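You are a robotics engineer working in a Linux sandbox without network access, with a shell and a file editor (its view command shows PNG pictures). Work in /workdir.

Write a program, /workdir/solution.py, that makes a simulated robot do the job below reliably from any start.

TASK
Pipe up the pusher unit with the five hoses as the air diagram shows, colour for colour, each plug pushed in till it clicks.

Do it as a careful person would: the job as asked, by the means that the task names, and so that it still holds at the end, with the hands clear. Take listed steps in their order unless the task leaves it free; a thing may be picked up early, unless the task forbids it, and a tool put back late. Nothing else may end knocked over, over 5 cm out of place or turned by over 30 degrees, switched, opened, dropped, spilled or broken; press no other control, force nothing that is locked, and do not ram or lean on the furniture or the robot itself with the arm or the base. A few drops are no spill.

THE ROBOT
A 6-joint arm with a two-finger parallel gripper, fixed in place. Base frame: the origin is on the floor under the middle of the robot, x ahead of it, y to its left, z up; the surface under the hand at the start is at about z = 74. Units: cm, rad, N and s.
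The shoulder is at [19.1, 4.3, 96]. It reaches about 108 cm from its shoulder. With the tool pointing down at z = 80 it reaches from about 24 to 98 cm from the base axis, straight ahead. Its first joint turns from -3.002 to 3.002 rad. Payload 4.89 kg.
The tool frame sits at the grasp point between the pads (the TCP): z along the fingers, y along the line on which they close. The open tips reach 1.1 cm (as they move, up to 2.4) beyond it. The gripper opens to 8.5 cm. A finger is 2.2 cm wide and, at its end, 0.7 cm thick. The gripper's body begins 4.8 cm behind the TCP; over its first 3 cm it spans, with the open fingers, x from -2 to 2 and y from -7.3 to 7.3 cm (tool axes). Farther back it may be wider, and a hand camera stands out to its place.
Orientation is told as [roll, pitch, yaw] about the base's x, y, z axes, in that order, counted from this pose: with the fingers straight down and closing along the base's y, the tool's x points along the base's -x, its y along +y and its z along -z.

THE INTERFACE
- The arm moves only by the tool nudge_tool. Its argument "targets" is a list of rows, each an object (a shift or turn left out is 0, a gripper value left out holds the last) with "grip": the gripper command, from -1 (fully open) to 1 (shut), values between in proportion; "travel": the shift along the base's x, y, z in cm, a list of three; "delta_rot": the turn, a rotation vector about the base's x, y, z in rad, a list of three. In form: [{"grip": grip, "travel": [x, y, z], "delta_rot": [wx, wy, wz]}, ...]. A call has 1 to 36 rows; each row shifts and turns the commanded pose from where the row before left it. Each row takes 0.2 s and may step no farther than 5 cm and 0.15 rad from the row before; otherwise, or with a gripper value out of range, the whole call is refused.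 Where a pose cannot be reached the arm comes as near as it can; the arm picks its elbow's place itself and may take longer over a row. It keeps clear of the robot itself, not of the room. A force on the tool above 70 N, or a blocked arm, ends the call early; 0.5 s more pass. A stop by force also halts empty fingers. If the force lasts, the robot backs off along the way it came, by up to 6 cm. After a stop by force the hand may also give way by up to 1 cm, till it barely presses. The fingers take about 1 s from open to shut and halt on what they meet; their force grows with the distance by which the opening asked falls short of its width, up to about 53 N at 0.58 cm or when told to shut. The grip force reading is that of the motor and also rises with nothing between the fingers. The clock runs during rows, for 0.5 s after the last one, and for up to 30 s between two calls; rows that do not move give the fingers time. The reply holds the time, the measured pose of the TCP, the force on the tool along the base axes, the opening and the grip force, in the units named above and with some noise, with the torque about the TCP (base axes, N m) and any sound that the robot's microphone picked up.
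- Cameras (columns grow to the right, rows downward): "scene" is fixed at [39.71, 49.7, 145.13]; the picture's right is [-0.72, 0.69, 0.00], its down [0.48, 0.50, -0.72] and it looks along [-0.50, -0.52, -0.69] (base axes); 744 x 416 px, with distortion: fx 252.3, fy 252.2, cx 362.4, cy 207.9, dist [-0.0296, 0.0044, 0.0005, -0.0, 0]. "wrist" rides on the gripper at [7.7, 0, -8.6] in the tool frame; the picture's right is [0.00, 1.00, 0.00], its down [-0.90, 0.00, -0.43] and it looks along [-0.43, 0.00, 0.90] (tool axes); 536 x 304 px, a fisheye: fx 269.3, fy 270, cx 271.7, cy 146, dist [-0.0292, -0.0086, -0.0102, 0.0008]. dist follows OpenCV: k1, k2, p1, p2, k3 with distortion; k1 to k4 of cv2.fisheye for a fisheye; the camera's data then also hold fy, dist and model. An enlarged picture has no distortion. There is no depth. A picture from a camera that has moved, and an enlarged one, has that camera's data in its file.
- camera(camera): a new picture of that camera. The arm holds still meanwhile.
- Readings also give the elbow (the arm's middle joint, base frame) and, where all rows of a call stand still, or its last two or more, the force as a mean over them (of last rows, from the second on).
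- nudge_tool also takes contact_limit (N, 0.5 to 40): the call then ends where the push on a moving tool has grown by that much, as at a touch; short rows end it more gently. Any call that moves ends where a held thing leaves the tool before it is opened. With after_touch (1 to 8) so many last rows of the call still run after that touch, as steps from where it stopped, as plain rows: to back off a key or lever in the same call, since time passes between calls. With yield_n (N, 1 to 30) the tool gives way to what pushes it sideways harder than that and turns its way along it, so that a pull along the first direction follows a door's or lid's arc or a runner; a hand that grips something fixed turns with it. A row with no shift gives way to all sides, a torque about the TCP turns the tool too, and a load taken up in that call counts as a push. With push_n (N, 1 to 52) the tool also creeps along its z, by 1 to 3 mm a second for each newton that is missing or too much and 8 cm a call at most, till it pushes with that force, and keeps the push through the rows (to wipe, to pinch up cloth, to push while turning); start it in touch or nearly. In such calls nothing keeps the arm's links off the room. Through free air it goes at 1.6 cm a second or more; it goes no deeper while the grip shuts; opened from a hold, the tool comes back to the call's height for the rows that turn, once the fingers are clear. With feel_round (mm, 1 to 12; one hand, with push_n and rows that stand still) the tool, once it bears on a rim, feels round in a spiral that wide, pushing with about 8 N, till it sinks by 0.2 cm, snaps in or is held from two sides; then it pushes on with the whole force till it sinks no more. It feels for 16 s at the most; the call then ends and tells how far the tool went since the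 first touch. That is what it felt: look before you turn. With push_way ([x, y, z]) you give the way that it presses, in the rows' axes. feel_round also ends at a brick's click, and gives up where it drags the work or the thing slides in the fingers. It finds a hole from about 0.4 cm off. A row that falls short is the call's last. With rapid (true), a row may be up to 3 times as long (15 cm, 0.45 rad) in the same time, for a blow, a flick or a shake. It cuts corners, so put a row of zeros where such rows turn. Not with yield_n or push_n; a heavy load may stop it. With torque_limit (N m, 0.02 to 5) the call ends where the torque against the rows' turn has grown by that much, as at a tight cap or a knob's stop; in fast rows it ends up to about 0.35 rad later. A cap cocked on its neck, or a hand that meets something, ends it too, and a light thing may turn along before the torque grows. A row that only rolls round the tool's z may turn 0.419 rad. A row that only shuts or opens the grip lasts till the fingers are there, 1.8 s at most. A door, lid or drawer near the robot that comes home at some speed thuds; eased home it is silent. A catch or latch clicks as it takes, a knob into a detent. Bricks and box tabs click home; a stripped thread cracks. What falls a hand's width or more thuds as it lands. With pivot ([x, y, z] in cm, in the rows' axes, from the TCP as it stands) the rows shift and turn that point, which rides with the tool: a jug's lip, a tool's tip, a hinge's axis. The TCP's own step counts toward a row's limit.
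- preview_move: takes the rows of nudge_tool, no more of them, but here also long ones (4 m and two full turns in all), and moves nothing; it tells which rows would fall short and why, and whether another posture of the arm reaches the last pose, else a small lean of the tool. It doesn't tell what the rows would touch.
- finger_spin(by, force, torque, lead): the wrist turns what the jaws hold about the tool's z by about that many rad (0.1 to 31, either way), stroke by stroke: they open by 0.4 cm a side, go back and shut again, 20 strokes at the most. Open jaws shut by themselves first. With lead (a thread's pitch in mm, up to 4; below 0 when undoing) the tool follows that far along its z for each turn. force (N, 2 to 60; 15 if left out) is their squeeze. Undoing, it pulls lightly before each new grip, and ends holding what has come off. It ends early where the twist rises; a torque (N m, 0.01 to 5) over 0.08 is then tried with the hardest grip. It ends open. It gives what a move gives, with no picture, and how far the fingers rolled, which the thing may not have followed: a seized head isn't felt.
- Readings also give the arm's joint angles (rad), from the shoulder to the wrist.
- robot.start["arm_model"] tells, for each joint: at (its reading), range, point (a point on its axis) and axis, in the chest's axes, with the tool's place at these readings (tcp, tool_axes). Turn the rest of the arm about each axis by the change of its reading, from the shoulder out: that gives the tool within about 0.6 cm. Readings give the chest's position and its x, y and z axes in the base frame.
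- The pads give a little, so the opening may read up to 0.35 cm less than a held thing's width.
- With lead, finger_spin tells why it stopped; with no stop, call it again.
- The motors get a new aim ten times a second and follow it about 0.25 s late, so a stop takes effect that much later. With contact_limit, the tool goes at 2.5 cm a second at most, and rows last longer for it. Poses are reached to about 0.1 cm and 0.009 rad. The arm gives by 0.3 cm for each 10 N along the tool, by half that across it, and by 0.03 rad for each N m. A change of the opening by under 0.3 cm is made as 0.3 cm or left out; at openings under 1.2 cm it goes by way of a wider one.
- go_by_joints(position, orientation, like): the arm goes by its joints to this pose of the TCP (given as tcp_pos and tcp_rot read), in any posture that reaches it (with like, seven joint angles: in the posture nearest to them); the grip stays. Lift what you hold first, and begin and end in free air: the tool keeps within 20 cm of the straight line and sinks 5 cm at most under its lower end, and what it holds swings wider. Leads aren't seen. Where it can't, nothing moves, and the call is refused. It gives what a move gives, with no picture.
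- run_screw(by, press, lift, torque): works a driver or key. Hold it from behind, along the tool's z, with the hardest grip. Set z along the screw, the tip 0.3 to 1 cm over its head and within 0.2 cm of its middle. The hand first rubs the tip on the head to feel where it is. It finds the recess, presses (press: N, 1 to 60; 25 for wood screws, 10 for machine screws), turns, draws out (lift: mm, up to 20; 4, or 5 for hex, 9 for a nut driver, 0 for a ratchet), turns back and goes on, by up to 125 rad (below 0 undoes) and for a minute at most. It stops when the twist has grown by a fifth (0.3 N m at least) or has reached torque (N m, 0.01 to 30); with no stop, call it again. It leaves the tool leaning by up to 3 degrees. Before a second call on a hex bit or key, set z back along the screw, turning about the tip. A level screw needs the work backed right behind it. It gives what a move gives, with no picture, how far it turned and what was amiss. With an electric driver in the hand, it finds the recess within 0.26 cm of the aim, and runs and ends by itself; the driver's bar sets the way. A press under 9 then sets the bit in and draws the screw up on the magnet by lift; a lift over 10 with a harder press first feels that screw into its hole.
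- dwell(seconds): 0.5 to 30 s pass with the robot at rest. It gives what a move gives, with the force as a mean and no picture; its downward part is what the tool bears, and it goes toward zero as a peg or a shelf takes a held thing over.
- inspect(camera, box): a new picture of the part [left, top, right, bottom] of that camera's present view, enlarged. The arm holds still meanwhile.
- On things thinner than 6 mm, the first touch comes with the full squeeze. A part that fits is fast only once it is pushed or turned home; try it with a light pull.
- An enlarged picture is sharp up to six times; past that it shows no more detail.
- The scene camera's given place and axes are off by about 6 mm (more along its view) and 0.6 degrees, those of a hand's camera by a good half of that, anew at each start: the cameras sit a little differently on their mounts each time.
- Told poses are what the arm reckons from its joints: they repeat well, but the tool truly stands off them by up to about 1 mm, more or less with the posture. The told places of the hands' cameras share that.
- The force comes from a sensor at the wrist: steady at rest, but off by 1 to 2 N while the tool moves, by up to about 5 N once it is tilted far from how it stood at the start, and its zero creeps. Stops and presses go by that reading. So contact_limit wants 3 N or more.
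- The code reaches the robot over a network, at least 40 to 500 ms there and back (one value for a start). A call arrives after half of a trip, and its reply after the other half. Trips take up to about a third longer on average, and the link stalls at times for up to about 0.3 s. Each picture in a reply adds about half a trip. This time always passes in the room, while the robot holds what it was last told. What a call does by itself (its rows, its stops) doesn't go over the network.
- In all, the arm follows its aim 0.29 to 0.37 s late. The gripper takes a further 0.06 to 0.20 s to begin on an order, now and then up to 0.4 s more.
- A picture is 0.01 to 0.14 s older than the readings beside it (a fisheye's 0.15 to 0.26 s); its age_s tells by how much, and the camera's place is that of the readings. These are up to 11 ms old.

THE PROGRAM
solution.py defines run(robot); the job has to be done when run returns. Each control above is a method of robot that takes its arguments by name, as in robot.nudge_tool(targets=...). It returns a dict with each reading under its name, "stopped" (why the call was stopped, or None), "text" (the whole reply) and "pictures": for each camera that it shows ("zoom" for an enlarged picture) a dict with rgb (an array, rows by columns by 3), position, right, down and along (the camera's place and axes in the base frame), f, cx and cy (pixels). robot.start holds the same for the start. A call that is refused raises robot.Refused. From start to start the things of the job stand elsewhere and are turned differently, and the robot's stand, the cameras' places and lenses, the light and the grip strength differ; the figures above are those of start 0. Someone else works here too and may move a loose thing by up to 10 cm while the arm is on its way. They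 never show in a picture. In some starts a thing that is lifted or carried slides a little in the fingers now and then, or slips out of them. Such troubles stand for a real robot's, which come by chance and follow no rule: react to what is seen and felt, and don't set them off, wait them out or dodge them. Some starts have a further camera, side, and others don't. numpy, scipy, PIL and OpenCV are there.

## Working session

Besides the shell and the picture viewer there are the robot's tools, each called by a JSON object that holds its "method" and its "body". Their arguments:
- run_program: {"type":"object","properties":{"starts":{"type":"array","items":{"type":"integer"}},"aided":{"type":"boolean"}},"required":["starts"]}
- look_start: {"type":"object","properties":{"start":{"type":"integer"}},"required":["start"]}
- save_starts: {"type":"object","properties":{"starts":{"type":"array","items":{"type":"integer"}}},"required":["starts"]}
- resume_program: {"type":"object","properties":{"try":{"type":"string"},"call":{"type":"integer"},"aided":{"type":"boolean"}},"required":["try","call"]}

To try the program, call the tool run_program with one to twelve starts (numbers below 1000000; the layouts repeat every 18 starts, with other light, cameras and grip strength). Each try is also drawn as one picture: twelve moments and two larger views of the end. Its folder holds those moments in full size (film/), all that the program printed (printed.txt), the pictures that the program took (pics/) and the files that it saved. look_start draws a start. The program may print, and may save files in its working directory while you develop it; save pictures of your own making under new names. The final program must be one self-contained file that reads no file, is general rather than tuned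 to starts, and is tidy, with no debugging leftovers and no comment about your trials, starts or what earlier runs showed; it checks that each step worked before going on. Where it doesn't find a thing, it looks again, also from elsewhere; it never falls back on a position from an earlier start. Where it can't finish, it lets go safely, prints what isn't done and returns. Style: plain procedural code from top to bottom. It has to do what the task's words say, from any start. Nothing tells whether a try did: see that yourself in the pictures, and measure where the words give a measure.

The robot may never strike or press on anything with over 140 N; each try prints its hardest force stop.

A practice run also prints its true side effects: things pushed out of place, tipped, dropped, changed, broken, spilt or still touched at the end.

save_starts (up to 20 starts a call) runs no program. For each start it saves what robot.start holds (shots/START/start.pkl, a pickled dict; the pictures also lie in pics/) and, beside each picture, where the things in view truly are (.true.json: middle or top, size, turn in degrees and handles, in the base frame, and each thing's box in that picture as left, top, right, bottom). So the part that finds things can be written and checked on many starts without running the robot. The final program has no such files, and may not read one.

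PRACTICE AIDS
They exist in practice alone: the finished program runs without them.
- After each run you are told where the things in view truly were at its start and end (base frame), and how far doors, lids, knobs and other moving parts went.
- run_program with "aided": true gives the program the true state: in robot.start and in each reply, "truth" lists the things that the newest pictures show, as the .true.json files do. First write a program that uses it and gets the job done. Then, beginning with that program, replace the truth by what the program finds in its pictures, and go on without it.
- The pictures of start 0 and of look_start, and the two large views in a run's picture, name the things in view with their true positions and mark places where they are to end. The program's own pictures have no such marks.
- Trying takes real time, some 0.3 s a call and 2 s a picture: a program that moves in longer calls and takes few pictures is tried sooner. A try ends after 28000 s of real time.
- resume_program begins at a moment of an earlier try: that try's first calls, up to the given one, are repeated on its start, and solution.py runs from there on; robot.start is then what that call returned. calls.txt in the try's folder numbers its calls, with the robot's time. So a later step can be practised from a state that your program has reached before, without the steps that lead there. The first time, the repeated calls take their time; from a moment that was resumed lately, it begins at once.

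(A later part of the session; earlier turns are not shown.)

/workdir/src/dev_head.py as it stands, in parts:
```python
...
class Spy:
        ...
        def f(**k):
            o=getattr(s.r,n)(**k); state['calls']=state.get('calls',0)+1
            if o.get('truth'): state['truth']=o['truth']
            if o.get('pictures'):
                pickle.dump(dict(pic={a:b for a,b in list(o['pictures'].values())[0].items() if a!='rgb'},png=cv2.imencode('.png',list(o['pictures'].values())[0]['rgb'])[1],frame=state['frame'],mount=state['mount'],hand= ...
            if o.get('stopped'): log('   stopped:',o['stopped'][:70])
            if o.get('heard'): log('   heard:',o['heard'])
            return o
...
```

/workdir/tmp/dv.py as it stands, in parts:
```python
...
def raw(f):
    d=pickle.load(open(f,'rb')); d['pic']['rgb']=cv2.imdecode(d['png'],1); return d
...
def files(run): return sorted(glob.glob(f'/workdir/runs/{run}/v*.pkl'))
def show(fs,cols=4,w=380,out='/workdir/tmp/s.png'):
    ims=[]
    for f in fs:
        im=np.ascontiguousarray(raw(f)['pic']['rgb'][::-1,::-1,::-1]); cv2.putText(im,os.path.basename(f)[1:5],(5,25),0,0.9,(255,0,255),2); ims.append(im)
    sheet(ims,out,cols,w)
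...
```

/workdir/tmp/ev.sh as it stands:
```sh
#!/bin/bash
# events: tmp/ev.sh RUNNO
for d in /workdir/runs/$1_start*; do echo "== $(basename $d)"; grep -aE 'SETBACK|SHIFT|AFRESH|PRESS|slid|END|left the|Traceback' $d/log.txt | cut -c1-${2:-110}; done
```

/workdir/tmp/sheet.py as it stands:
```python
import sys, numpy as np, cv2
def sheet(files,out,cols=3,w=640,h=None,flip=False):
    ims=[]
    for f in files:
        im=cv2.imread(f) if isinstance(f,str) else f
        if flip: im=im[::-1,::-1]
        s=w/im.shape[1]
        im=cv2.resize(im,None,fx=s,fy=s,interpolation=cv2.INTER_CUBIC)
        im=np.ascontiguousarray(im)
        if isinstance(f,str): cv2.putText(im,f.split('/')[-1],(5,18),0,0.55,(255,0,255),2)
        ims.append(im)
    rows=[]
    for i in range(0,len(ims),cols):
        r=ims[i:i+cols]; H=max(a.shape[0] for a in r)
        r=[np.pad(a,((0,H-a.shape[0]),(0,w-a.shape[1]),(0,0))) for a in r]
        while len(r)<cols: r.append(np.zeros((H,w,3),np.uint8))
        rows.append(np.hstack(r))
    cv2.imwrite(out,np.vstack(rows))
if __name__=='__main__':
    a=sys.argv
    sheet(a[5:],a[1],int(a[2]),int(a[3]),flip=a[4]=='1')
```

{"method": "run_program", "body": {"starts": [109,111,112,113,114,115,116,117,118,119,120,121], "aided": false}}

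```text
start 109: the program ran to its end; ended at 977 s after 654 calls; force stops 0; side effects: none; picture: runs/016_start109/film.png
truly, at the start (base frame, cm): blue hose middle [67.7, -13.1, 74.4]; blue hose plug middle [78.6, -0.4, 74.7], turned -40.0 degrees; blue hose plug middle [56.8, -25.9, 74.7], turned -40.0 degrees; black hose middle [50.1, -19.2, 74.4]; black hose plug middle [63.3, -8.8, 74.7], turned -52.0 degrees; black hose plug middle [37.0, -29.6, 74.7], turned -52.0 degrees; red hose middle [54.0, -31.4, 74.4]; red hose plug middle [65.0, -18.7, 74.7], turned -41.0 degrees; red hose plug middle [43.1, -44.1, 74.7], turned -41.0 degrees; green hose middle [38.7, -41.8, 74.4]; green hose plug middle [47.4, -27.5, 74.7], turned -33.0 degrees; green hose plug middle [30.1, -56.2, 74.7], turned -32.0 degrees; yellow hose middle [32.5, -54.8, 74.8]; yellow hose plug middle [48.6, -50.5, 74.7], turned 100.0 degrees; yellow hose plug middle [17.9, -62.5, 74.7], turned -56.0 degrees
truly, at the end (base frame, cm): blue hose middle [60.9, -22.8, 77.4]; blue hose plug middle [72.3, -22.0, 78.5], turned -126.0 degrees; blue hose plug middle [63.4, -33.4, 78.5], turned 55.0 degrees; black hose middle [57.0, -27.4, 77.7]; black hose plug middle [67.7, -27.9, 78.5], turned -127.0 degrees; black hose plug middle [60.6, -37.0, 78.5], turned 55.0 degrees; red hose middle [47.4, -39.5, 77.4]; red hose plug middle [57.9, -40.5, 78.5], turned -126.0 degrees; red hose plug middle [51.4, -48.8, 78.5], turned 56.0 degrees; green hose middle [43.4, -45.4, 77.9]; green hose plug middle [55.1, -44.1, 78.5], turned -126.0 degrees; green hose plug middle [45.2, -56.6, 78.5], turned 51.0 degrees; yellow hose middle [37.2, -53.3, 77.8]; yellow hose plug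 middle [48.6, -52.3, 78.5], turned 49.0 degrees; yellow hose plug middle [39.4, -64.1, 78.5], turned 52.0 degrees; pusher unit middle [57.9, -48.4, 78.8], turned -128.0 degrees
All five hoses are plugged in.

start 111: the program ran to its end; ended at 803 s after 591 calls; force stops 0; side effects: none; picture: runs/016_start111/film.png
truly, at the start (base frame, cm): blue hose middle [62.9, -32.4, 74.4]; blue hose plug middle [70.8, -17.6, 74.7], turned -26.0 degrees; blue hose plug middle [53.7, -46.4, 74.8], turned -36.0 degrees; black hose middle [55.2, -18.5, 74.4]; black hose plug middle [66.3, -6.0, 74.7], turned -41.0 degrees; black hose plug middle [44.1, -31.1, 74.7], turned -41.0 degrees; red hose middle [48.8, -47.3, 74.5]; red hose plug middle [61.9, -36.9, 74.8], turned -60.0 degrees; red hose plug middle [36.7, -58.8, 74.7], turned -43.0 degrees; green hose middle [20.0, -53.7, 74.4]; green hose plug middle [31.9, -42.0, 74.7], turned -45.0 degrees; green hose plug middle [8.1, -65.5, 74.7], turned -45.0 degrees; yellow hose middle [29.0, -49.5, 74.4]; yellow hose plug middle [37.4, -35.0, 74.7], turned -30.0 degrees; yellow hose plug middle [20.7, -64.0, 74.7], turned -30.0 degrees
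truly, at the end (base frame, cm): blue hose middle [56.3, -31.1, 77.4]; blue hose plug middle [67.7, -31.4, 78.5], turned -131.0 degrees; blue hose plug middle [57.8, -41.9, 78.5], turned 49.0 degrees; black hose middle [52.0, -35.3, 77.7]; black hose plug middle [62.6, -36.9, 78.5], turned -133.0 degrees; black hose plug middle [54.7, -45.2, 78.5], turned 49.0 degrees; red hose middle [41.3, -46.4, 77.4]; red hose plug middle [51.6, -48.5, 78.5], turned -132.0 degrees; red hose plug middle [44.3, -56.1, 78.5], turned 49.0 degrees; green hose middle [36.7, -52.0, 77.9]; green hose plug middle [48.5, -51.7, 78.5], turned -134.0 degrees; green hose plug middle [37.5, -63.3, 78.5], turned 47.0 degrees; yellow hose middle [29.7, -59.2, 77.4]; yellow hose plug middle [41.2, -59.3, 78.5], turned -131.0 degrees; yellow hose plug middle [30.9, -70.2, 78.5], turned 49.0 degrees; air diagram middle [60.8, -69.0, 87.3], turned -135.0 degrees
All five hoses are plugged in.

start 112: the program ran to its end; ended at 772 s after 527 calls; force stops 0; side effects: none; picture: runs/016_start112/film.png
truly, at the start (base frame, cm): blue hose middle [67.0, -25.5, 74.9]; blue hose plug middle [80.2, -15.2, 74.7], turned -51.0 degrees; blue hose plug middle [52.8, -34.5, 75.7], turned 113.0 degrees; black hose middle [56.2, -10.0, 74.4]; black hose plug middle [68.6, 1.3, 74.7], turned -47.0 degrees; black hose plug middle [43.9, -21.3, 74.7], turned -47.0 degrees; red hose middle [54.2, -36.0, 74.4]; red hose plug middle [65.0, -23.2, 74.7], turned -40.0 degrees; red hose plug middle [43.5, -48.9, 74.7], turned -40.0 degrees; green hose middle [32.1, -43.1, 74.4]; green hose plug middle [44.0, -31.3, 74.7], turned -45.0 degrees; green hose plug middle [20.3, -54.9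, 74.7], turned -45.0 degrees; yellow hose middle [49.2, -41.8, 74.8]; yellow hose plug middle [55.4, -26.3, 74.7], turned -18.0 degrees; yellow hose plug middle [40.7, -56.2, 74.7], turned -37.0 degrees; pusher unit middle [65.7, -42.7, 78.8], turned -136.0 degrees
truly, at the end (base frame, cm): blue hose middle [72.1, -17.6, 77.6]; blue hose plug middle [83.5, -18.4, 78.5], turned -135.0 degrees; blue hose plug middle [73.2, -28.6, 78.5], turned -138.0 degrees; black hose middle [67.6, -21.6, 77.6]; black hose plug middle [78.1, -23.6, 78.5], turned -134.0 degrees; black hose plug middle [70.0, -31.7, 78.5], turned 48.0 degrees; red hose middle [56.4, -32.5, 77.5]; red hose plug middle [66.7, -34.9, 78.5], turned -134.0 degrees; red hose plug middle [59.1, -42.1, 78.5], turned 52.0 degrees; green hose middle [52.0, -38.0, 76.7]; green hose plug middle [63.5, -38.0, 78.5], turned -132.0 degrees; green hose plug middle [52.1, -49.2, 78.4], turned 51.0 degrees; yellow hose middle [44.4, -44.9, 77.7]; yellow hose plug middle [56.0, -45.4, 78.5], turned -133.0 degrees; yellow hose plug middle [45.3, -55.8, 78.5], turned 46.0 degrees; pusher unit middle [65.7, -42.7, 78.8], turned -136.0 degrees
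All five hoses are plugged in.

start 113: the program ran to its end; ended at 720 s after 533 calls; force stops 0; side effects: none; picture: runs/016_start113/film.png
truly, at the start (base frame, cm): blue hose middle [66.6, -16.8, 74.4]; blue hose plug middle [78.1, -4.6, 74.7], turned -43.0 degrees; blue hose plug middle [55.2, -29.1, 74.7], turned -43.0 degrees; black hose middle [61.8, -9.1, 74.4]; black hose plug middle [74.9, 1.3, 74.7], turned -51.0 degrees; black hose plug middle [48.8, -19.6, 74.7], turned -51.0 degrees; red hose middle [50.8, -36.0, 74.4]; red hose plug middle [61.8, -23.3, 74.7], turned -41.0 degrees; red hose plug middle [39.9, -48.7, 74.7], turned -41.0 degrees; green hose middle [32.0, -39.0, 74.4]; green hose plug middle [43.9, -27.1, 74.7], turned -45.0 degrees; green hose plug middle [20.2, -50.8, 74.7], turned -45.0 degrees; yellow hose middle [34.1, -49.5, 74.4]; yellow hose plug middle [46.4, -38.1, 74.7], turned -47.0 degrees; yellow hose plug middle [21.9, -61.0, 74.7], turned -47.0 degrees; pusher unit middle [57.9, -46.0, 78.8], turned -128.0 degrees
truly, at the end (base frame, cm): blue hose middle [60.9, -20.4, 77.4]; blue hose plug middle [72.3, -19.6, 78.5], turned -126.0 degrees; blue hose plug middle [63.4, -31.0, 78.5], turned 55.0 degrees; black hose middle [57.0, -25.0, 77.7]; black hose plug middle [67.8, -25.5, 78.5], turned -127.0 degrees; black hose plug middle [60.6, -34.6, 78.5], turned 55.0 degrees; red hose middle [47.4, -37.1, 77.4]; red hose plug middle [57.9, -38.1, 78.5], turned -126.0 degrees; red hose plug middle [51.4, -46.4, 78.5], turned 56.0 degrees; green hose middle [43.4, -43.1, 77.9]; green hose plug middle [55.1, -41.7, 78.5], turned -127.0 degrees; green hose plug middle [45.3, -54.3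, 78.5], turned 52.0 degrees; yellow hose middle [37.1, -51.0, 77.5]; yellow hose plug middle [48.6, -50.0, 78.5], turned -126.0 degrees; yellow hose plug middle [39.4, -61.7, 78.5], turned 54.0 degrees; pusher unit middle [57.9, -46.0, 78.8], turned -128.0 degrees
All five hoses are plugged in.

start 114: the program ran to its end; ended at 807 s after 568 calls; force stops 0; side effects: none; picture: runs/016_start114/film.png
truly, at the start (base frame, cm): blue hose middle [70.8, -28.2, 74.4]; blue hose plug middle [83.4, -17.3, 74.7], turned -49.0 degrees; blue hose plug middle [58.2, -39.3, 74.7], turned -49.0 degrees; black hose middle [74.7, -19.1, 74.4]; black hose plug middle [88.2, -9.2, 74.7], turned -54.0 degrees; black hose plug middle [61.2, -29.0, 74.7], turned -54.0 degrees; red hose middle [51.8, -54.7, 74.4]; red hose plug middle [63.8, -43.0, 74.7], turned -46.0 degrees; red hose plug middle [39.8, -66.4, 74.7], turned -46.0 degrees; green hose middle [29.8, -52.0, 74.4]; green hose plug middle [40.5, -39.1, 74.7], turned -40.0 degrees; green hose plug middle [19.1, -64.9, 74.7], turned -40.0 degrees; yellow hose middle [36.4, -64.1, 74.4]; yellow hose plug middle [45.6, -50.1, 74.7], turned -33.0 degrees; yellow hose plug middle [27.3, -78.1, 74.7], turned -33.0 degrees
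truly, at the end (base frame, cm): blue hose middle [77.7, -32.0, 77.5]; blue hose plug middle [89.0, -33.5, 78.5], turned -137.0 degrees; blue hose plug middle [78.0, -42.9, 78.5], turned 43.0 degrees; black hose middle [72.9, -35.7, 77.7]; black hose plug middle [83.4, -38.4, 78.5], turned -139.0 degrees; black hose plug middle [74.5, -45.8, 78.5], turned 43.0 degrees; red hose middle [61.1, -45.7, 77.5]; red hose plug middle [71.2, -48.8, 78.5], turned -139.0 degrees; red hose plug middle [63.1, -55.6, 78.5], turned 45.0 degrees; green hose middle [56.0, -50.7, 77.9]; green hose plug middle [67.7, -51.7, 78.5], turned -138.0 degrees; green hose plug middle [55.5, -62.0, 78.5], turned 39.0 degrees; yellow hose middle [48.2, -57.1, 77.5]; yellow hose plug middle [59.7, -58.5, 78.5], turned -137.0 degrees; yellow hose plug middle [48.2, -68.1, 78.5], turned 44.0 degrees; pusher unit middle [69.6, -56.5, 78.8], turned -140.0 degrees
All five hoses are plugged in.

start 115: the program ran to its end; ended at 702 s after 490 calls; force stops 0; side effects: none; picture: runs/016_start115/film.png
truly, at the start (base frame, cm): blue hose middle [74.6, -16.3, 74.4]; blue hose plug middle [88.5, -7.1, 74.7], turned -56.0 degrees; blue hose plug middle [60.7, -25.7, 74.7], turned -56.0 degrees; black hose middle [66.6, -10.5, 74.4]; black hose plug middle [78.7, 1.1, 74.7], turned -46.0 degrees; black hose plug middle [54.6, -22.1, 74.7], turned -46.0 degrees; red hose middle [59.7, -34.7, 74.4]; red hose plug middle [70.8, -22.3, 74.7], turned -37.0 degrees; red hose plug middle [47.0, -45.6, 74.7], turned -53.0 degrees; green hose middle [33.1, -42.0, 74.4]; green hose plug middle [43.4, -28.8, 74.7], turned -38.0 degrees; green hose plug middle [22.8, -55.2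, 74.7], turned -38.0 degrees; yellow hose middle [45.7, -52.5, 74.4]; yellow hose plug middle [59.1, -42.5, 74.7], turned -51.0 degrees; yellow hose plug middle [32.2, -62.3, 74.7], turned -54.0 degrees
truly, at the end (base frame, cm): blue hose middle [78.6, -22.3, 77.4]; blue hose plug middle [90.0, -22.7, 78.5], turned -132.0 degrees; blue hose plug middle [79.9, -33.1, 78.5], turned 48.0 degrees; black hose middle [74.2, -26.4, 77.7]; black hose plug middle [84.8, -28.1, 78.5], turned -133.0 degrees; black hose plug middle [76.7, -36.3, 78.5], turned 49.0 degrees; red hose middle [63.4, -37.4, 77.1]; red hose plug middle [73.6, -39.5, 78.5], turned -133.0 degrees; red hose plug middle [66.2, -47.0, 78.4], turned 53.0 degrees; green hose middle [58.7, -42.9, 77.9]; green hose plug middle [70.5, -42.8, 78.5], turned -132.0 degrees; green hose plug middle [59.3, -54.2, 78.5], turned 42.0 degrees; yellow hose middle [51.6, -50.0, 77.5]; yellow hose plug middle [63.1, -50.3, 78.5], turned -132.0 degrees; yellow hose plug middle [52.6, -61.0, 78.5], turned 49.0 degrees; air diagram middle [82.6, -63.8, 87.3], turned -135.0 degrees
All five hoses are plugged in.

start 116: the program ran to its end; ended at 1127 s after 771 calls; force stops 0; side effects: pu hose red a on the floor; pu hose red b on the floor; picture: runs/016_start116/film.png
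truly, at the start (base frame, cm): blue hose middle [70.1, -12.9, 74.5]; blue hose plug middle [84.3, -4.2, 74.7], turned -57.0 degrees; blue hose plug middle [55.2, -20.6, 74.8], turned -72.0 degrees; black hose middle [61.4, -15.2, 74.4]; black hose plug middle [70.6, -1.2, 74.7], turned -33.0 degrees; black hose plug middle [52.3, -29.2, 74.7], turned -33.0 degrees; red hose middle [52.6, -29.3, 75.3]; red hose plug middle [56.7, -13.4, 74.9], turned -33.0 degrees; red hose plug middle [45.1, -44.2, 74.7], turned -35.0 degrees; green hose middle [29.4, -40.6, 74.4]; green hose plug middle [42.1, -29.6, 74.7], turned -49.0 degrees; green hose plug middle [16.7, -51.6, 74.7], turned -49.0 degrees; yellow hose middle [31.3, -46.9, 74.4]; yellow hose plug middle [45.1, -37.3, 74.7], turned -55.0 degrees; yellow hose plug middle [17.7, -56.6, 74.7], turned -55.0 degrees; pusher unit middle [57.5, -43.4, 78.8], turned -135.0 degrees
truly, at the end (base frame, cm): blue hose middle [63.6, -18.4, 77.5]; blue hose plug middle [75.0, -19.0, 78.5], turned -133.0 degrees; blue hose plug middle [64.8, -29.2, 78.5], turned 56.0 degrees; black hose middle [59.1, -22.4, 77.7]; black hose plug middle [69.7, -24.3, 78.5], turned -134.0 degrees; black hose plug middle [61.6, -32.4, 78.5], turned 47.0 degrees; red hose middle [31.9, -11.1, 0.5]; red hose plug middle [38.8, 4.2, 0.8], turned -16.0 degrees; green hose middle [43.5, -38.8, 77.9]; green hose plug middle [55.3, -38.8, 78.5], turned -135.0 degrees; green hose plug middle [44.0, -50.1, 78.5], turned 45.0 degrees; yellow hose middle [36.3, -45.9, 77.5]; yellow hose plug middle [47.8, -46.2, 78.5], turned -132.0 degrees; yellow hose plug middle [37.3, -56.9, 78.5], turned 47.0 degrees
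Not plugged in, or not seen to be: red at valve A, red at throttle IN

start 117: the program ran to its end; ended at 730 s after 536 calls; force stops 0; side effects: none; picture: runs/016_start117/film.png
truly, at the start (base frame, cm): blue hose middle [50.9, -31.7, 74.4]; blue hose plug middle [66.4, -25.3, 74.7], turned -67.0 degrees; blue hose plug middle [35.4, -38.2, 74.7], turned -67.0 degrees; black hose middle [54.7, -28.7, 74.7]; black hose plug middle [63.7, -14.5, 74.7], turned 148.0 degrees; black hose plug middle [46.6, -43.3, 74.7], turned -29.0 degrees; red hose middle [51.7, -45.5, 74.4]; red hose plug middle [64.0, -34.1, 74.7], turned -47.0 degrees; red hose plug middle [39.4, -56.9, 74.7], turned -47.0 degrees; green hose middle [19.0, -63.7, 74.4]; green hose plug middle [30.3, -51.4, 74.7], turned -42.0 degrees; green hose plug middle [7.8, -76.2, 74.7], turned -42.0 degrees; yellow hose middle [36.2, -61.6, 74.4]; yellow hose plug middle [48.4, -50.1, 74.7], turned -47.0 degrees; yellow hose plug middle [24.0, -73.1, 74.7], turned -47.0 degrees
truly, at the end (base frame, cm): blue hose middle [59.8, -31.4, 77.6]; blue hose plug middle [71.3, -30.5, 78.5], turned -125.0 degrees; blue hose plug middle [62.4, -42.0, 78.5], turned 54.0 degrees; black hose middle [56.7, -36.0, 77.2]; black hose plug middle [66.7, -36.4, 78.5], turned -129.0 degrees; black hose plug middle [59.7, -45.5, 78.5], turned -127.0 degrees; red hose middle [46.4, -48.1, 77.4]; red hose plug middle [56.9, -49.1, 78.5], turned -126.0 degrees; red hose plug middle [50.4, -57.4, 78.5], turned 56.0 degrees; green hose middle [42.5, -54.1, 77.9]; green hose plug middle [54.1, -52.7, 78.5], turned -126.0 degrees; green hose plug middle [44.3, -65.2, 78.5], turned 53.0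 degrees; yellow hose middle [36.2, -62.0, 77.5]; yellow hose plug middle [47.7, -60.9, 78.5], turned -125.0 degrees; yellow hose plug middle [38.5, -72.7, 78.5], turned 54.0 degrees; pusher unit middle [57.0, -57.0, 78.8], turned -128.0 degrees
All five hoses are plugged in.

start 118: the program ran to its end; ended at 805 s after 533 calls; force stops 0; side effects: none; picture: runs/016_start118/film.png
truly, at the start (base frame, cm): blue hose middle [79.3, -25.0, 74.4]; blue hose plug middle [91.0, -13.1, 74.7], turned -43.0 degrees; blue hose plug middle [67.1, -36.6, 74.7], turned -48.0 degrees; black hose middle [77.3, -6.9, 74.4]; black hose plug middle [89.1, 4.6, 74.7], turned -37.0 degrees; black hose plug middle [63.1, -15.6, 74.7], turned -65.0 degrees; red hose middle [72.8, -33.8, 74.5]; red hose plug middle [83.1, -20.5, 74.8], turned -43.0 degrees; red hose plug middle [61.7, -46.4, 74.7], turned -44.0 degrees; green hose middle [50.2, -44.6, 74.4]; green hose plug middle [59.9, -31.0, 74.7], turned -35.0 degrees; green hose plug middle [40.5, -58.3, 74.7], turned -35.0 degrees; yellow hose middle [39.8, -49.6, 74.4]; yellow hose plug middle [48.9, -35.5, 74.7], turned -33.0 degrees; yellow hose plug middle [30.8, -63.7, 74.7], turned -33.0 degrees
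truly, at the end (base frame, cm): blue hose middle [78.7, -21.2, 77.4]; blue hose plug middle [90.2, -21.1, 78.5], turned -129.0 degrees; blue hose plug middle [80.6, -32.0, 78.5], turned 52.0 degrees; black hose middle [74.4, -25.6, 77.7]; black hose plug middle [85.1, -26.7, 78.5], turned -130.0 degrees; black hose plug middle [77.6, -35.4, 78.5], turned 52.0 degrees; red hose middle [64.3, -37.1, 77.3]; red hose plug middle [74.6, -38.7, 78.5], turned -130.0 degrees; red hose plug middle [67.6, -46.6, 78.5], turned 52.0 degrees; green hose middle [59.9, -42.8, 77.7]; green hose plug middle [71.6, -42.1, 78.5], turned -129.0 degrees; green hose plug middle [61.1, -54.1, 78.5], turned 50.0 degrees; yellow hose middle [53.1, -50.2, 77.9]; yellow hose plug middle [64.6, -49.9, 78.5], turned -130.0 degrees; yellow hose plug middle [54.8, -61.2, 78.5], turned 51.0 degrees; pusher unit middle [74.2, -46.6, 78.8], turned -131.0 degrees
All five hoses are plugged in.

start 119: the program ran to its end; ended at 708 s after 523 calls; force stops 0; side effects: none; picture: runs/016_start119/film.png
truly, at the start (base frame, cm): blue hose middle [62.7, -19.5, 74.4]; blue hose plug middle [73.0, -6.2, 74.7], turned -38.0 degrees; blue hose plug middle [52.5, -32.8, 74.7], turned -38.0 degrees; black hose middle [53.8, -14.6, 74.4]; black hose plug middle [62.3, -0.2, 74.7], turned -30.0 degrees; black hose plug middle [45.4, -29.1, 74.7], turned -30.0 degrees; red hose middle [40.8, -37.4, 74.4]; red hose plug middle [54.3, -27.7, 74.7], turned -49.0 degrees; red hose plug middle [25.8, -44.8, 74.7], turned -70.0 degrees; green hose middle [27.7, -34.8, 74.4]; green hose plug middle [38.9, -22.3, 74.7], turned -42.0 degrees; green hose plug middle [16.6, -47.3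, 74.7], turned -42.0 degrees; yellow hose middle [28.3, -59.4, 74.4]; yellow hose plug middle [40.3, -47.7, 74.7], turned -46.0 degrees; yellow hose plug middle [16.7, -71.5, 74.7], turned -44.0 degrees
truly, at the end (base frame, cm): blue hose middle [61.5, -24.2, 77.4]; blue hose plug middle [72.8, -25.7, 78.5], turned -137.0 degrees; blue hose plug middle [61.7, -35.1, 78.5], turned 43.0 degrees; black hose middle [56.6, -27.8, 77.7]; black hose plug middle [67.1, -30.5, 78.5], turned -139.0 degrees; black hose plug middle [58.3, -38.0, 78.5], turned 43.0 degrees; red hose middle [44.8, -37.7, 77.4]; red hose plug middle [54.9, -40.8, 78.5], turned -138.0 degrees; red hose plug middle [46.7, -47.6, 78.5], turned 44.0 degrees; green hose middle [39.7, -42.7, 77.9]; green hose plug middle [51.4, -43.8, 78.5], turned -138.0 degrees; green hose plug middle [39.2, -54.1, 78.5], turned 38.0 degrees; yellow hose middle [31.9, -49.2, 77.5]; yellow hose plug middle [43.4, -50.5, 78.5], turned -137.0 degrees; yellow hose plug middle [31.9, -60.2, 78.5], turned 42.0 degrees; pusher unit middle [53.2, -48.6, 78.8], turned -140.0 degrees
All five hoses are plugged in.

start 120: the program ran to its end; ended at 676 s after 525 calls; force stops 0; side effects: none; picture: runs/016_start120/film.png
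truly, at the start (base frame, cm): blue hose middle [67.7, -23.9, 74.4]; blue hose plug middle [81.1, -13.9, 74.7], turned -53.0 degrees; blue hose plug middle [54.3, -33.9, 74.7], turned -53.0 degrees; black hose middle [61.0, -17.8, 74.4]; black hose plug middle [74.1, -7.3, 74.7], turned -51.0 degrees; black hose plug middle [48.1, -28.4, 74.7], turned -51.0 degrees; red hose middle [54.4, -38.6, 74.4]; red hose plug middle [66.4, -26.9, 74.7], turned -46.0 degrees; red hose plug middle [42.5, -50.3, 74.7], turned -46.0 degrees; green hose middle [26.0, -48.6, 74.4]; green hose plug middle [36.9, -35.9, 74.7], turned -40.0 degrees; green hose plug middle [15.2, -61.4, 74.7], turned -41.0 degrees; yellow hose middle [34.3, -47.5, 74.4]; yellow hose plug middle [44.9, -34.6, 74.7], turned -39.0 degrees; yellow hose plug middle [23.8, -60.6, 74.7], turned -39.0 degrees
truly, at the end (base frame, cm): blue hose middle [61.7, -31.3, 77.5]; blue hose plug middle [73.1, -30.8, 78.5], turned -127.0 degrees; blue hose plug middle [63.9, -42.0, 78.5], turned 53.0 degrees; black hose middle [57.6, -35.8, 77.7]; black hose plug middle [68.4, -36.6, 78.5], turned -129.0 degrees; black hose plug middle [61.0, -45.5, 78.5], turned 53.0 degrees; red hose middle [47.7, -47.7, 77.5]; red hose plug middle [58.2, -48.9, 78.5], turned -129.0 degrees; red hose plug middle [51.4, -57.0, 78.5], turned 54.0 degrees; green hose middle [43.6, -53.5, 78.0]; green hose plug middle [55.3, -52.4, 78.5], turned -128.0 degrees; green hose plug middle [45.1, -64.7, 78.5], turned 47.0 degrees; yellow hose middle [37.0, -61.2, 77.5]; yellow hose plug middle [48.6, -60.5, 78.5], turned -128.0 degrees; yellow hose plug middle [39.0, -72.0, 78.5], turned 52.0 degrees; pusher unit middle [57.9, -56.8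, 78.8], turned -130.0 degrees
All five hoses are plugged in.

start 121: the program ran to its end; ended at 789 s after 572 calls; force stops 0; side effects: none; picture: runs/016_start121/film.png
truly, at the start (base frame, cm): blue hose middle [78.5, -25.1, 74.4]; blue hose plug middle [86.3, -10.3, 74.7], turned -25.0 degrees; blue hose plug middle [69.3, -39.1, 74.7], turned -37.0 degrees; black hose middle [69.1, -23.5, 74.4]; black hose plug middle [79.4, -10.3, 74.7], turned -38.0 degrees; black hose plug middle [58.9, -36.7, 74.7], turned -38.0 degrees; red hose middle [70.7, -42.9, 74.4]; red hose plug middle [81.8, -30.4, 74.7], turned -40.0 degrees; red hose plug middle [59.3, -55.2, 74.7], turned -43.0 degrees; green hose middle [43.9, -37.9, 74.4]; green hose plug middle [55.5, -25.8, 74.7], turned -44.0 degrees; green hose plug middle [32.4, -50.0, 74.7], turned -44.0 degrees; yellow hose middle [37.3, -52.1, 74.4]; yellow hose plug middle [52.0, -43.9, 74.7], turned -61.0 degrees; yellow hose plug middle [22.7, -60.3, 74.7], turned -61.0 degrees
truly, at the end (base frame, cm): blue hose middle [76.1, -32.4, 77.4]; blue hose plug middle [87.4, -33.5, 78.5], turned -135.0 degrees; blue hose plug middle [76.7, -43.2, 78.5], turned 45.0 degrees; black hose middle [71.4, -36.2, 77.7]; black hose plug middle [81.9, -38.5, 78.5], turned -137.0 degrees; black hose plug middle [73.4, -46.3, 78.5], turned 46.0 degrees; red hose middle [60.0, -46.6, 77.5]; red hose plug middle [70.1, -49.3, 78.5], turned -136.0 degrees; red hose plug middle [62.3, -56.4, 78.5], turned 46.0 degrees; green hose middle [55.1, -51.8, 78.0]; green hose plug middle [66.8, -52.3, 78.5], turned -139.0 degrees; green hose plug middle [55.0, -63.1, 78.5], turned 43.0 degrees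; yellow hose middle [47.5, -58.5, 77.5]; yellow hose plug middle [59.0, -59.4, 78.5], turned -136.0 degrees; yellow hose plug middle [47.9, -69.5, 78.5], turned 45.0 degrees; pusher unit middle [68.8, -57.1, 78.8], turned -138.0 degrees
All five hoses are plugged in.
```

```bash
cd /workdir; grep -aE 'edge|NEXT|SETBACK|SHIFT|AFRESH|heard: thud|left the' runs/016_start116/log.txt | cut -c1-150 | head -48
```

```text
[32 46s] edge [-24.8, 0.0, 0.0, 0.0, 0.0, -0.005]
[32 46s] NEXT blue port 0 side 1 tries 0
[73 106s] NEXT blue port 2 side -1 tries 0
[119 164s] NEXT yellow port 7 side 1 tries 0
[163 222s] NEXT yellow port 9 side -1 tries 0
[175 238s] SETBACK the fingers do not get down beside the yellow plug
[181 249s] NEXT yellow port 9 side -1 tries 1
[187 257s] SHIFT yellow [-16.831, -21.557, 2.55, 0.0, 0.0, 1.497] to [-19.74, -18.353, 3.0, 0.0, 0.0, 1.237]
[200 282s] NEXT yellow port 9 side -1 tries 0
[213 301s] AFRESH [-19.023, -29.647, 0.74, 0.0, 0.0, -1.705] 0.46
[266 364s] NEXT black port 1 side 1 tries 0
[313 429s] NEXT black port 3 side -1 tries 0
[319 437s] SHIFT black [-15.849, 4.516, 2.55, 0.0, 0.0, -1.431] to [-19.827, 7.417, 3.0, 0.0, 0.0, -1.675]
[332 464s] NEXT black port 3 side -1 tries 0
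[378 524s] NEXT green port 8 side -1 tries 0
[423 582s] NEXT green port 5 side 1 tries 0
[469 642s] NEXT red port 6 side -1 tries 0
[477 656s] NEXT red port 4 side 1 tries 0
[485 671s] NEXT red port 6 side -1 tries 1
[487 675s] SHIFT red [-7.245, 4.093, 2.55, 0.0, 0.0, -1.453] to [-24.147, 4.093, 3.0, 0.0, 0.0, -1.453]
[496 694s]    heard: thud, thud, thud
[515 725s] SETBACK no plug was found of these hoses: red
[533 753s] SETBACK no plug was found of these hoses: red
[551 782s] SETBACK no plug was found of these hoses: red
[569 810s] SETBACK no plug was found of these hoses: red
[587 838s] SETBACK no plug was found of these hoses: red
[605 866s] SETBACK no plug was found of these hoses: red
[623 895s] SETBACK no plug was found of these hoses: red
[641 923s] SETBACK no plug was found of these hoses: red
[659 952s] SETBACK no plug was found of these hoses: red
[681 985s] SETBACK no plug was found of these hoses: red
[699 1013s] SETBACK no plug was found of these hoses: red
[717 1042s] SETBACK no plug was found of these hoses: red
[735 1070s] SETBACK no plug was found of these hoses: red
[753 1098s] SETBACK no plug was found of these hoses: red
[771 1127s] SETBACK no plug was found of these hoses: red
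```

```bash
cd /workdir && grep -aE '^\[(469|477|485) ' runs/016_start116/log.txt | cut -c1-170; python3 - <<'EOF'
import sys; sys.path.insert(0,'/workdir/tmp')
from dv import *
fs=[f for f in files('016_start116') if int(f[-8:-4]) in (28,30,32,465,467,469,487)]
print([f[-8:-4] for f in fs]); show(fs,4,350)
EOF
```

```text
[469 642s]   option red [-1.05, -12.52, 0.74, 0.0, 0.12, -1.12] 0.79 shown 0.95 False 0 15.41
[469 642s]   option red [-11.69, 19.49, 0.74, 0.0, 0.19, 1.88] 0.62 shown 0.95 False 0 16.45
[469 642s] NEXT red port 6 side -1 tries 0
[477 656s]   option red [-1.08, -12.52, 0.74, 0.0, 0.15, -1.13] 0.81 shown 0.95 False 0 18.62
[477 656s]   option red [-11.69, 19.52, 0.74, 0.0, 0.15, 1.89] 0.64 shown 0.95 False 0 16.29
[477 656s] NEXT red port 4 side 1 tries 0
[485 671s]   option red [-1.1, -12.52, 0.74, 0.0, 0.13, -1.13] 0.8 shown 0.95 False 0 18.72
[485 671s]   option red [-11.67, 19.5, 0.74, 0.0, 0.31, 1.85] 0.63 shown 0.95 False 0 19.2
[485 671s] NEXT red port 6 side -1 tries 1
['0028', '0030', '0032', '0465', '0467', '0469', '0487']
```

View /workdir/tmp/s.png

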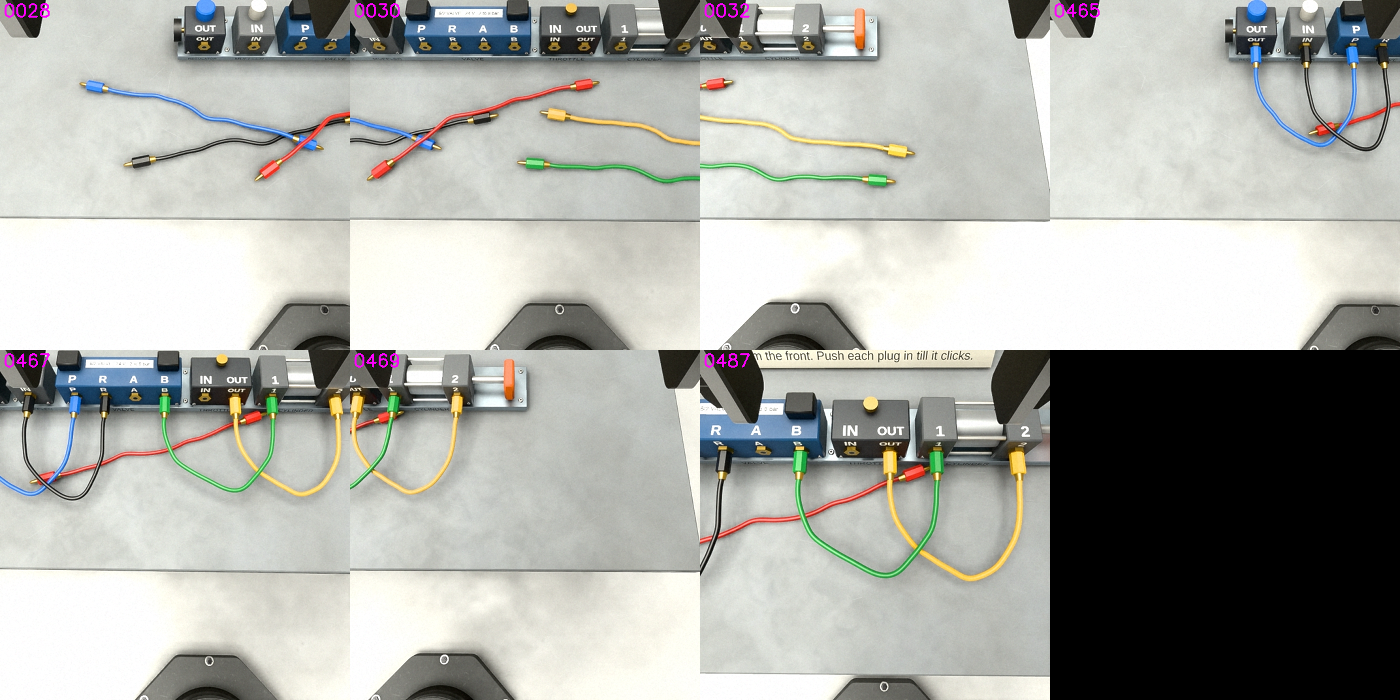

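```bash
cd /workdir && grep -a option runs/016_start116/log.txt | grep -aE '^\[(32|119|266|378) ' | cut -c1-120; grep -a ' edge ' runs/01[0236]_*/log.txt | sed 's/.*start//; s/.log.txt.*edge \[/ /' | cut -d, -f1 | tr '\n' ';'; tmp/ev.sh 016 120 | grep -v 'slid?' | grep -v 'no plug was found'
```

```text
[32 46s]   option blue [-4.79, 46.77, 0.74, 0.0, 0.03, 1.35] 0.87 shown 0.98 False 1.6 3.12
[32 46s]   option black [-16.62, 39.12, 0.74, 0.0, 0.26, 1.71] 0.85 shown 0.93 True 1.2 4.82
[32 46s]   option black [-9.97, 6.15, 0.74, 0.0, 0.11, -1.34] 0.61 shown 0.95 True 1.2 10.55
[32 46s]   option black [-38.97, -24.98, 0.74, 0.0, 0.75, -1.87] 0.55 shown 0.51 True 1.2 11.55
[32 46s]   option red [-4.33, -9.38, 0.74, 0.0, 0.17, -1.34] 0.91 shown 0.98 False 6.0 7.57
[32 46s]   option red [-17.98, 20.85, 0.74, 0.0, 0.29, 2.14] 0.9 shown 0.98 False 6.0 7.53
[32 46s]   option green [-16.81, -1.16, 0.74, 0.0, -0.03, 1.5] 0.96 shown 0.98 False 5.6 7.77
[32 46s]   option green [-19.35, -34.59, 0.74, 0.0, 0.16, -1.63] 0.9 shown 0.98 False 5.6 8.39
[32 46s]   option yellow [-9.31, -4.43, 0.74, 0.0, -0.04, 1.43] 0.94 shown 1.0 False 2.0 3.59
[32 46s]   option yellow [-15.07, -37.28, 0.74, 0.0, -0.05, -1.77] 0.9 shown 1.0 False 2.0 3.88
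[119 164s]   option black [-9.96, 6.28, 0.74, 0.0, 0.37, -1.26] 0.89 shown 0.98 False 2.8 5.73
[119 164s]   option black [-16.77, 39.04, 0.74, 0.0, 0.35, 1.75] 0.87 shown 0.98 False 2.8 4.9
[119 164s]   option red [-11.79, 20.45, 0.74, 0.0, -0.21, 1.83] 0.93 shown 0.98 False 6.0 20.79
[119 164s]   option red [-2.75, -11.6, 0.74, 0.0, 0.15, -1.27] 0.91 shown 0.98 False 6.0 17.07
[119 164s]   option green [-16.82, -1.14, 0.74, 0.0, 0.01, 1.48] 0.95 shown 0.98 False 5.6 7.77
[119 164s]   option green [-19.32, -34.56, 0.74, 0.0, 0.28, -1.58] 0.91 shown 0.98 False 5.6 8.39
[119 164s]   option yellow [-9.33, -4.4, 0.74, 0.0, 0.16, 1.36] 0.94 shown 1.0 False 2.4 3.99
[119 164s]   option yellow [-15.11, -37.37, 0.74, 0.0, 0.06, -1.74] 0.92 shown 1.0 False 2.4 4.29
[266 364s]   option black [-16.61, 39.12, 0.74, 0.0, 0.29, 1.71] 0.87 shown 0.98 False 2.8 4.9
[266 364s]   option black [-10.01, 6.22, 0.74, 0.0, 0.28, -1.26] 0.85 shown 0.98 False 2.8 5.53
[266 364s]   option red [-11.77, 20.47, 0.74, 0.0, -0.16, 1.82] 0.93 shown 0.98 False 4.0 18.59
[266 364s]   option red [-2.84, -11.52, 0.74, 0.0, 0.11, -1.3] 0.89 shown 0.98 False 4.0 16.72
[266 364s]   option green [-16.79, -1.17, 0.74, 0.0, -0.08, 1.45] 0.94 shown 0.98 False 2.8 5.14
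[266 364s]   option green [-23.06, -34.06, 0.74, 0.0, -0.05, -1.78] 0.93 shown 0.98 False 2.8 5.75
[378 524s]   option red [-1.2, -12.35, 0.74, 0.0, 0.12, -1.16] 0.79 shown 0.98 False 0.0 14.91
[378 524s]   option red [-11.64, 19.54, 0.74, 0.0, 0.16, 1.87] 0.65 shown 0.98 False 0.0 15.43
[378 524s]   option green [-17.19, -1.22, 0.74, 0.0, -0.07, 1.49] 0.93 shown 0.98 False 2.8 8.15
[378 524s]   option green [-23.06, -34.07, 0.74, 0.0, -0.16, -1.8] 0.92 shown 0.98 False 2.8 5.75
1 -28.6;3 -39.4;4 -29.8;5 -27.2;6 -32.4;7 -33.2;1 -28.6;10 -33.8;11 -30.6;12 -29.6;8 -24.8;9 -29.2;13 -32.4;14 -31.6;15 -25.2;16 -26.8;17 -34.2;18 -26.2;20 -33.2;109 -28.4;111 -29.0;112 -30.0;113 -27.0;114 -32.6;115 -33.2;116 -24.8;117 -39.4;118 -33.8;119 -30.6;120 -29.6;121 -32.2;== 016_start109
[86 130s] SETBACK the fingers do not get down beside the red plug
[98 149s] SHIFT red [-12.192, 13.169, 2.55, 0.0, 0.0, 1.356] to [-16.196, 11.177, 3.0, 0.0, 0.0, 1.598]
[124 196s] AFRESH [-15.483, 19.128, 0.74, 0.0, 0.0, 1.701] 0.422
[316 467s] SETBACK the black plug has been moved
[330 493s] SETBACK the black plug has been moved
[338 507s] SHIFT black [-20.578, 25.706, 2.55, 0.0, 0.0, -1.078] to [-17.964, 27.863, 3.0, 0.0, 0.0, -1.24]
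[451 676s] SHIFT yellow [-13.767, -17.591, 2.55, 0.0, 0.0, -1.392] to [-15.451, -20.71, 3.0, 0.0, 0.0, -1.034]
[477 722s] AFRESH [-15.837, -5.348, 0.74, 0.0, 0.0, 1.549] 0.334
[487 736s] SETBACK the fingers do not hold the yellow plug
[499 756s] SHIFT yellow [-16.483, -11.122, 2.55, 0.0, 0.0, -1.375] to [-19.305, -14.126, 3.0, 0.0, 0.0, -1.123]
[654 977s] END 10 setbacks 8
== 016_start111
[181 249s] AFRESH [-14.617, 7.531, 0.74, 0.0, 0.0, -1.626] 0.526
[198 267s] SETBACK the blue plug does not stay between the fingers
[206 282s] SHIFT blue [-15.632, 11.84, 2.55, 0.0, 0.0, 1.774] to [-22.602, 18.032, 3.0, 0.0, 0.0, 1.31]
[322 444s] SETBACK the fingers do not get down beside the yellow plug
[334 463s] SHIFT yellow [-17.274, -6.243, 2.55, 0.0, 0.0, -1.242] to [-21.038, -9.336, 3.0, 0.0, 0.0, -1.008]
[591 802s] END 10 setbacks 4
== 016_start112
[87 134s] AFRESH [-22.596, 8.681, 0.74, 0.0, 0.0, -2.059] 0.526
[360 523s] SHIFT yellow [-11.501, -16.13, 2.55, 0.0, 0.0, -1.39] to [-13.531, -18.11, 3.0, 0.0, 0.0, -1.088]
[375 551s] SHIFT yellow [-12.824, -16.249, 2.55, 0.0, 0.0, -1.493] to [-14.727, -18.564, 3.0, 0.0, 0.0, -1.198]
[527 772s] END 10 setbacks 2
== 016_start113
[87 126s] AFRESH [-4.727, 18.072, 0.74, 0.0, 0.0, 1.116] 0.239
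[191 265s] AFRESH [-9.79, 39.112, 0.74, 0.0, 0.0, 1.339] 0.241
[290 394s] AFRESH [-22.494, -0.566, 0.74, 0.0, 0.0, 1.62] 0.381
[297 402s] SETBACK the yellow plug does not lie properly in the fingers
[533 720s] END 10 setbacks 1
== 016_start114
[86 133s] SETBACK the fingers do not hold the blue plug
[98 153s] SHIFT blue [-19.618, 15.396, 2.55, 0.0, 0.0, 1.327] to [-23.125, 19.861, 3.0, 0.0, 0.0, 1.038]
[215 322s] AFRESH [-11.236, -17.647, 0.74, 0.0, 0.0, -1.347] 0.531
[216 322s]    stopped: stopped in row 3: the held thing left the tool; the commanded pose is 
[217 326s] SETBACK the fingers do not hold the red plug
[229 344s] SHIFT red [-15.269, -10.389, 2.55, 0.0, 0.0, 1.644] to [-20.971, -5.504, 3.0, 0.0, 0.0, 1.246]
[568 807s] END 10 setbacks 4
== 016_start115
[490 701s] END 10 setbacks 0
== 016_start116
[175 238s] SETBACK the fingers do not get down beside the yellow plug
[187 257s] SHIFT yellow [-16.831, -21.557, 2.55, 0.0, 0.0, 1.497] to [-19.74, -18.353, 3.0, 0.0, 0.0, 1.237]
[213 301s] AFRESH [-19.023, -29.647, 0.74, 0.0, 0.0, -1.705] 0.46
[319 437s] SHIFT black [-15.849, 4.516, 2.55, 0.0, 0.0, -1.431] to [-19.827, 7.417, 3.0, 0.0, 0.0, -1.675]
[487 675s] SHIFT red [-7.245, 4.093, 2.55, 0.0, 0.0, -1.453] to [-24.147, 4.093, 3.0, 0.0, 0.0, -1.453]
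[771 1127s] END 8 setbacks 6
== 016_start117
[177 246s] AFRESH [-17.049, -16.998, 0.74, 0.0, 0.0, -1.73] 0.54
[455 611s] SHIFT black [-6.573, 18.291, 2.784, 0.2, 0.0, -0.662] to [-9.437, 20.251, 3.0, 0.0, 0.0, -1.571]
[461 623s] SETBACK the fingers do not hold the black hose
[471 640s] SHIFT black [-5.284, 9.535, 2.682, -0.1, 0.0, 1.63] to [-15.34, 13.617, 3.0, 0.0, 0.0, 0.746]
[536 730s] END 10 setbacks 3
== 016_start118
[85 134s] SETBACK the fingers do not get down beside the red plug
[97 155s] SHIFT red [-20.167, 10.884, 2.55, 0.0, 0.0, -1.175] to [-24.651, 4.831, 3.0, 0.0, 0.0, -0.811]
[309 479s] AFRESH [-15.836, -22.179, 0.74, 0.0, 0.0, -1.702] 0.253
[533 805s] END 10 setbacks 2
== 016_start119
[188 265s] AFRESH [-21.653, 36.304, 0.74, 0.0, 0.0, 2.022] 0.539
[292 405s] AFRESH [-18.119, -16.732, 0.74, 0.0, 0.0, -1.824] 0.486
[523 708s] END 10 setbacks 0
== 016_start120
[89 126s] AFRESH [-8.223, 19.81, 0.74, 0.0, 0.0, 1.307] 0.415
[384 501s] AFRESH [-22.1, -2.797, 0.74, 0.0, 0.0, 1.998] 0.568
[525 676s] END 10 setbacks 0
== 016_start121
[45 73s]    stopped: stopped in row 4: the held thing left the tool; the commanded pose is 
[45 74s] SETBACK the fingers do not hold the red plug
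[115 178s] AFRESH [-15.643, -17.742, 0.74, 0.0, 0.0, -1.711] 0.448
[211 305s] SETBACK the fingers do not hold the blue plug
[223 325s] SHIFT blue [-19.406, 29.544, 2.55, 0.0, 0.0, -1.055] to [-22.886, 25.217, 3.0, 0.0, 0.0, -0.771]
[572 789s] END 10 setbacks 3
```

```bash
cd /workdir && grep -aE '^\[(31[0-6]|32[0-9]|330) ' runs/016_start109/log.txt | grep -aE 'close|third' | cut -c1-170;  grep -aE '^\[(18[1-9]|19[0-8]) ' runs/016_start111/log.txt | grep -a held | cut -c1-130; grep -aE '^\[(29[0-7]) ' runs/016_start113/log.txt | cut -c1-130; python3 - <<'EOF'
import sys; sys.path.insert(0,'/workdir/tmp')
from dv import *
fs=[]
for run,lo,hi in (('016_start109',310,316),('016_start111',186,198),('016_start113',295,297),('016_start117',453,471)):
    fs+=[f for f in files(run) if lo<=int(f[-8:-4])<=hi]
fs=[f for f in fs if 'box' in raw(f)['args']]
show(fs,7,215)
EOF
```

```text
[312 460s] close black [-22.98, 31.46, 0.65, -0.17, -0.03, 1.96] clutter [0.0, 0.0] [0.0, 0.0] []
[316 467s] third [-22.993, 31.451, 0.729, -0.178, -0.044, 1.96] 0.686 [0.3709999918937683] [0.7590000033378601]
[326 485s] close black [-22.99, 31.45, 0.66, -0.17, -0.03, 1.96] clutter [0.0, 0.0] [0.0, 0.0] []
[330 493s] third [-22.996, 31.451, 0.691, -0.176, -0.028, 1.956] 0.669 [0.35199999809265137] [0.7620000243186951]
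[188 256s] held [1.352, 0.004, -1.765, -0.002, -0.015, 0.001] 0.766 expected [0.458, -0.0, -1.82, -0.0, -0.002, 0.0]
[193 262s] held [1.013, -0.017, -1.681, 0.012, -0.012, -0.003] 0.794 expected [0.444, 0.0, -1.77, -0.0, -0.002, 0.0]
[198 267s] held [0.715, -0.039, -1.704, 0.03, 0.006, -0.005] 0.812 expected [0.432, -0.0, -1.804, 0.0, 0.007, -0.0]
[290 394s] AFRESH [-22.494, -0.566, 0.74, 0.0, 0.0, 1.62] 0.381
[296 402s] slid? [0.48, 0.0, -1.815, 0.0, 0.002, 0.0] 0.0
[297 402s] held [-0.849, 0.025, -1.86, -0.264, 0.351, 0.001] 0.235 expected [0.48, -0.0, -1.815, 0.0, 0.002, 0.0]
[297 402s] SETBACK the yellow plug does not lie properly in the fingers
```

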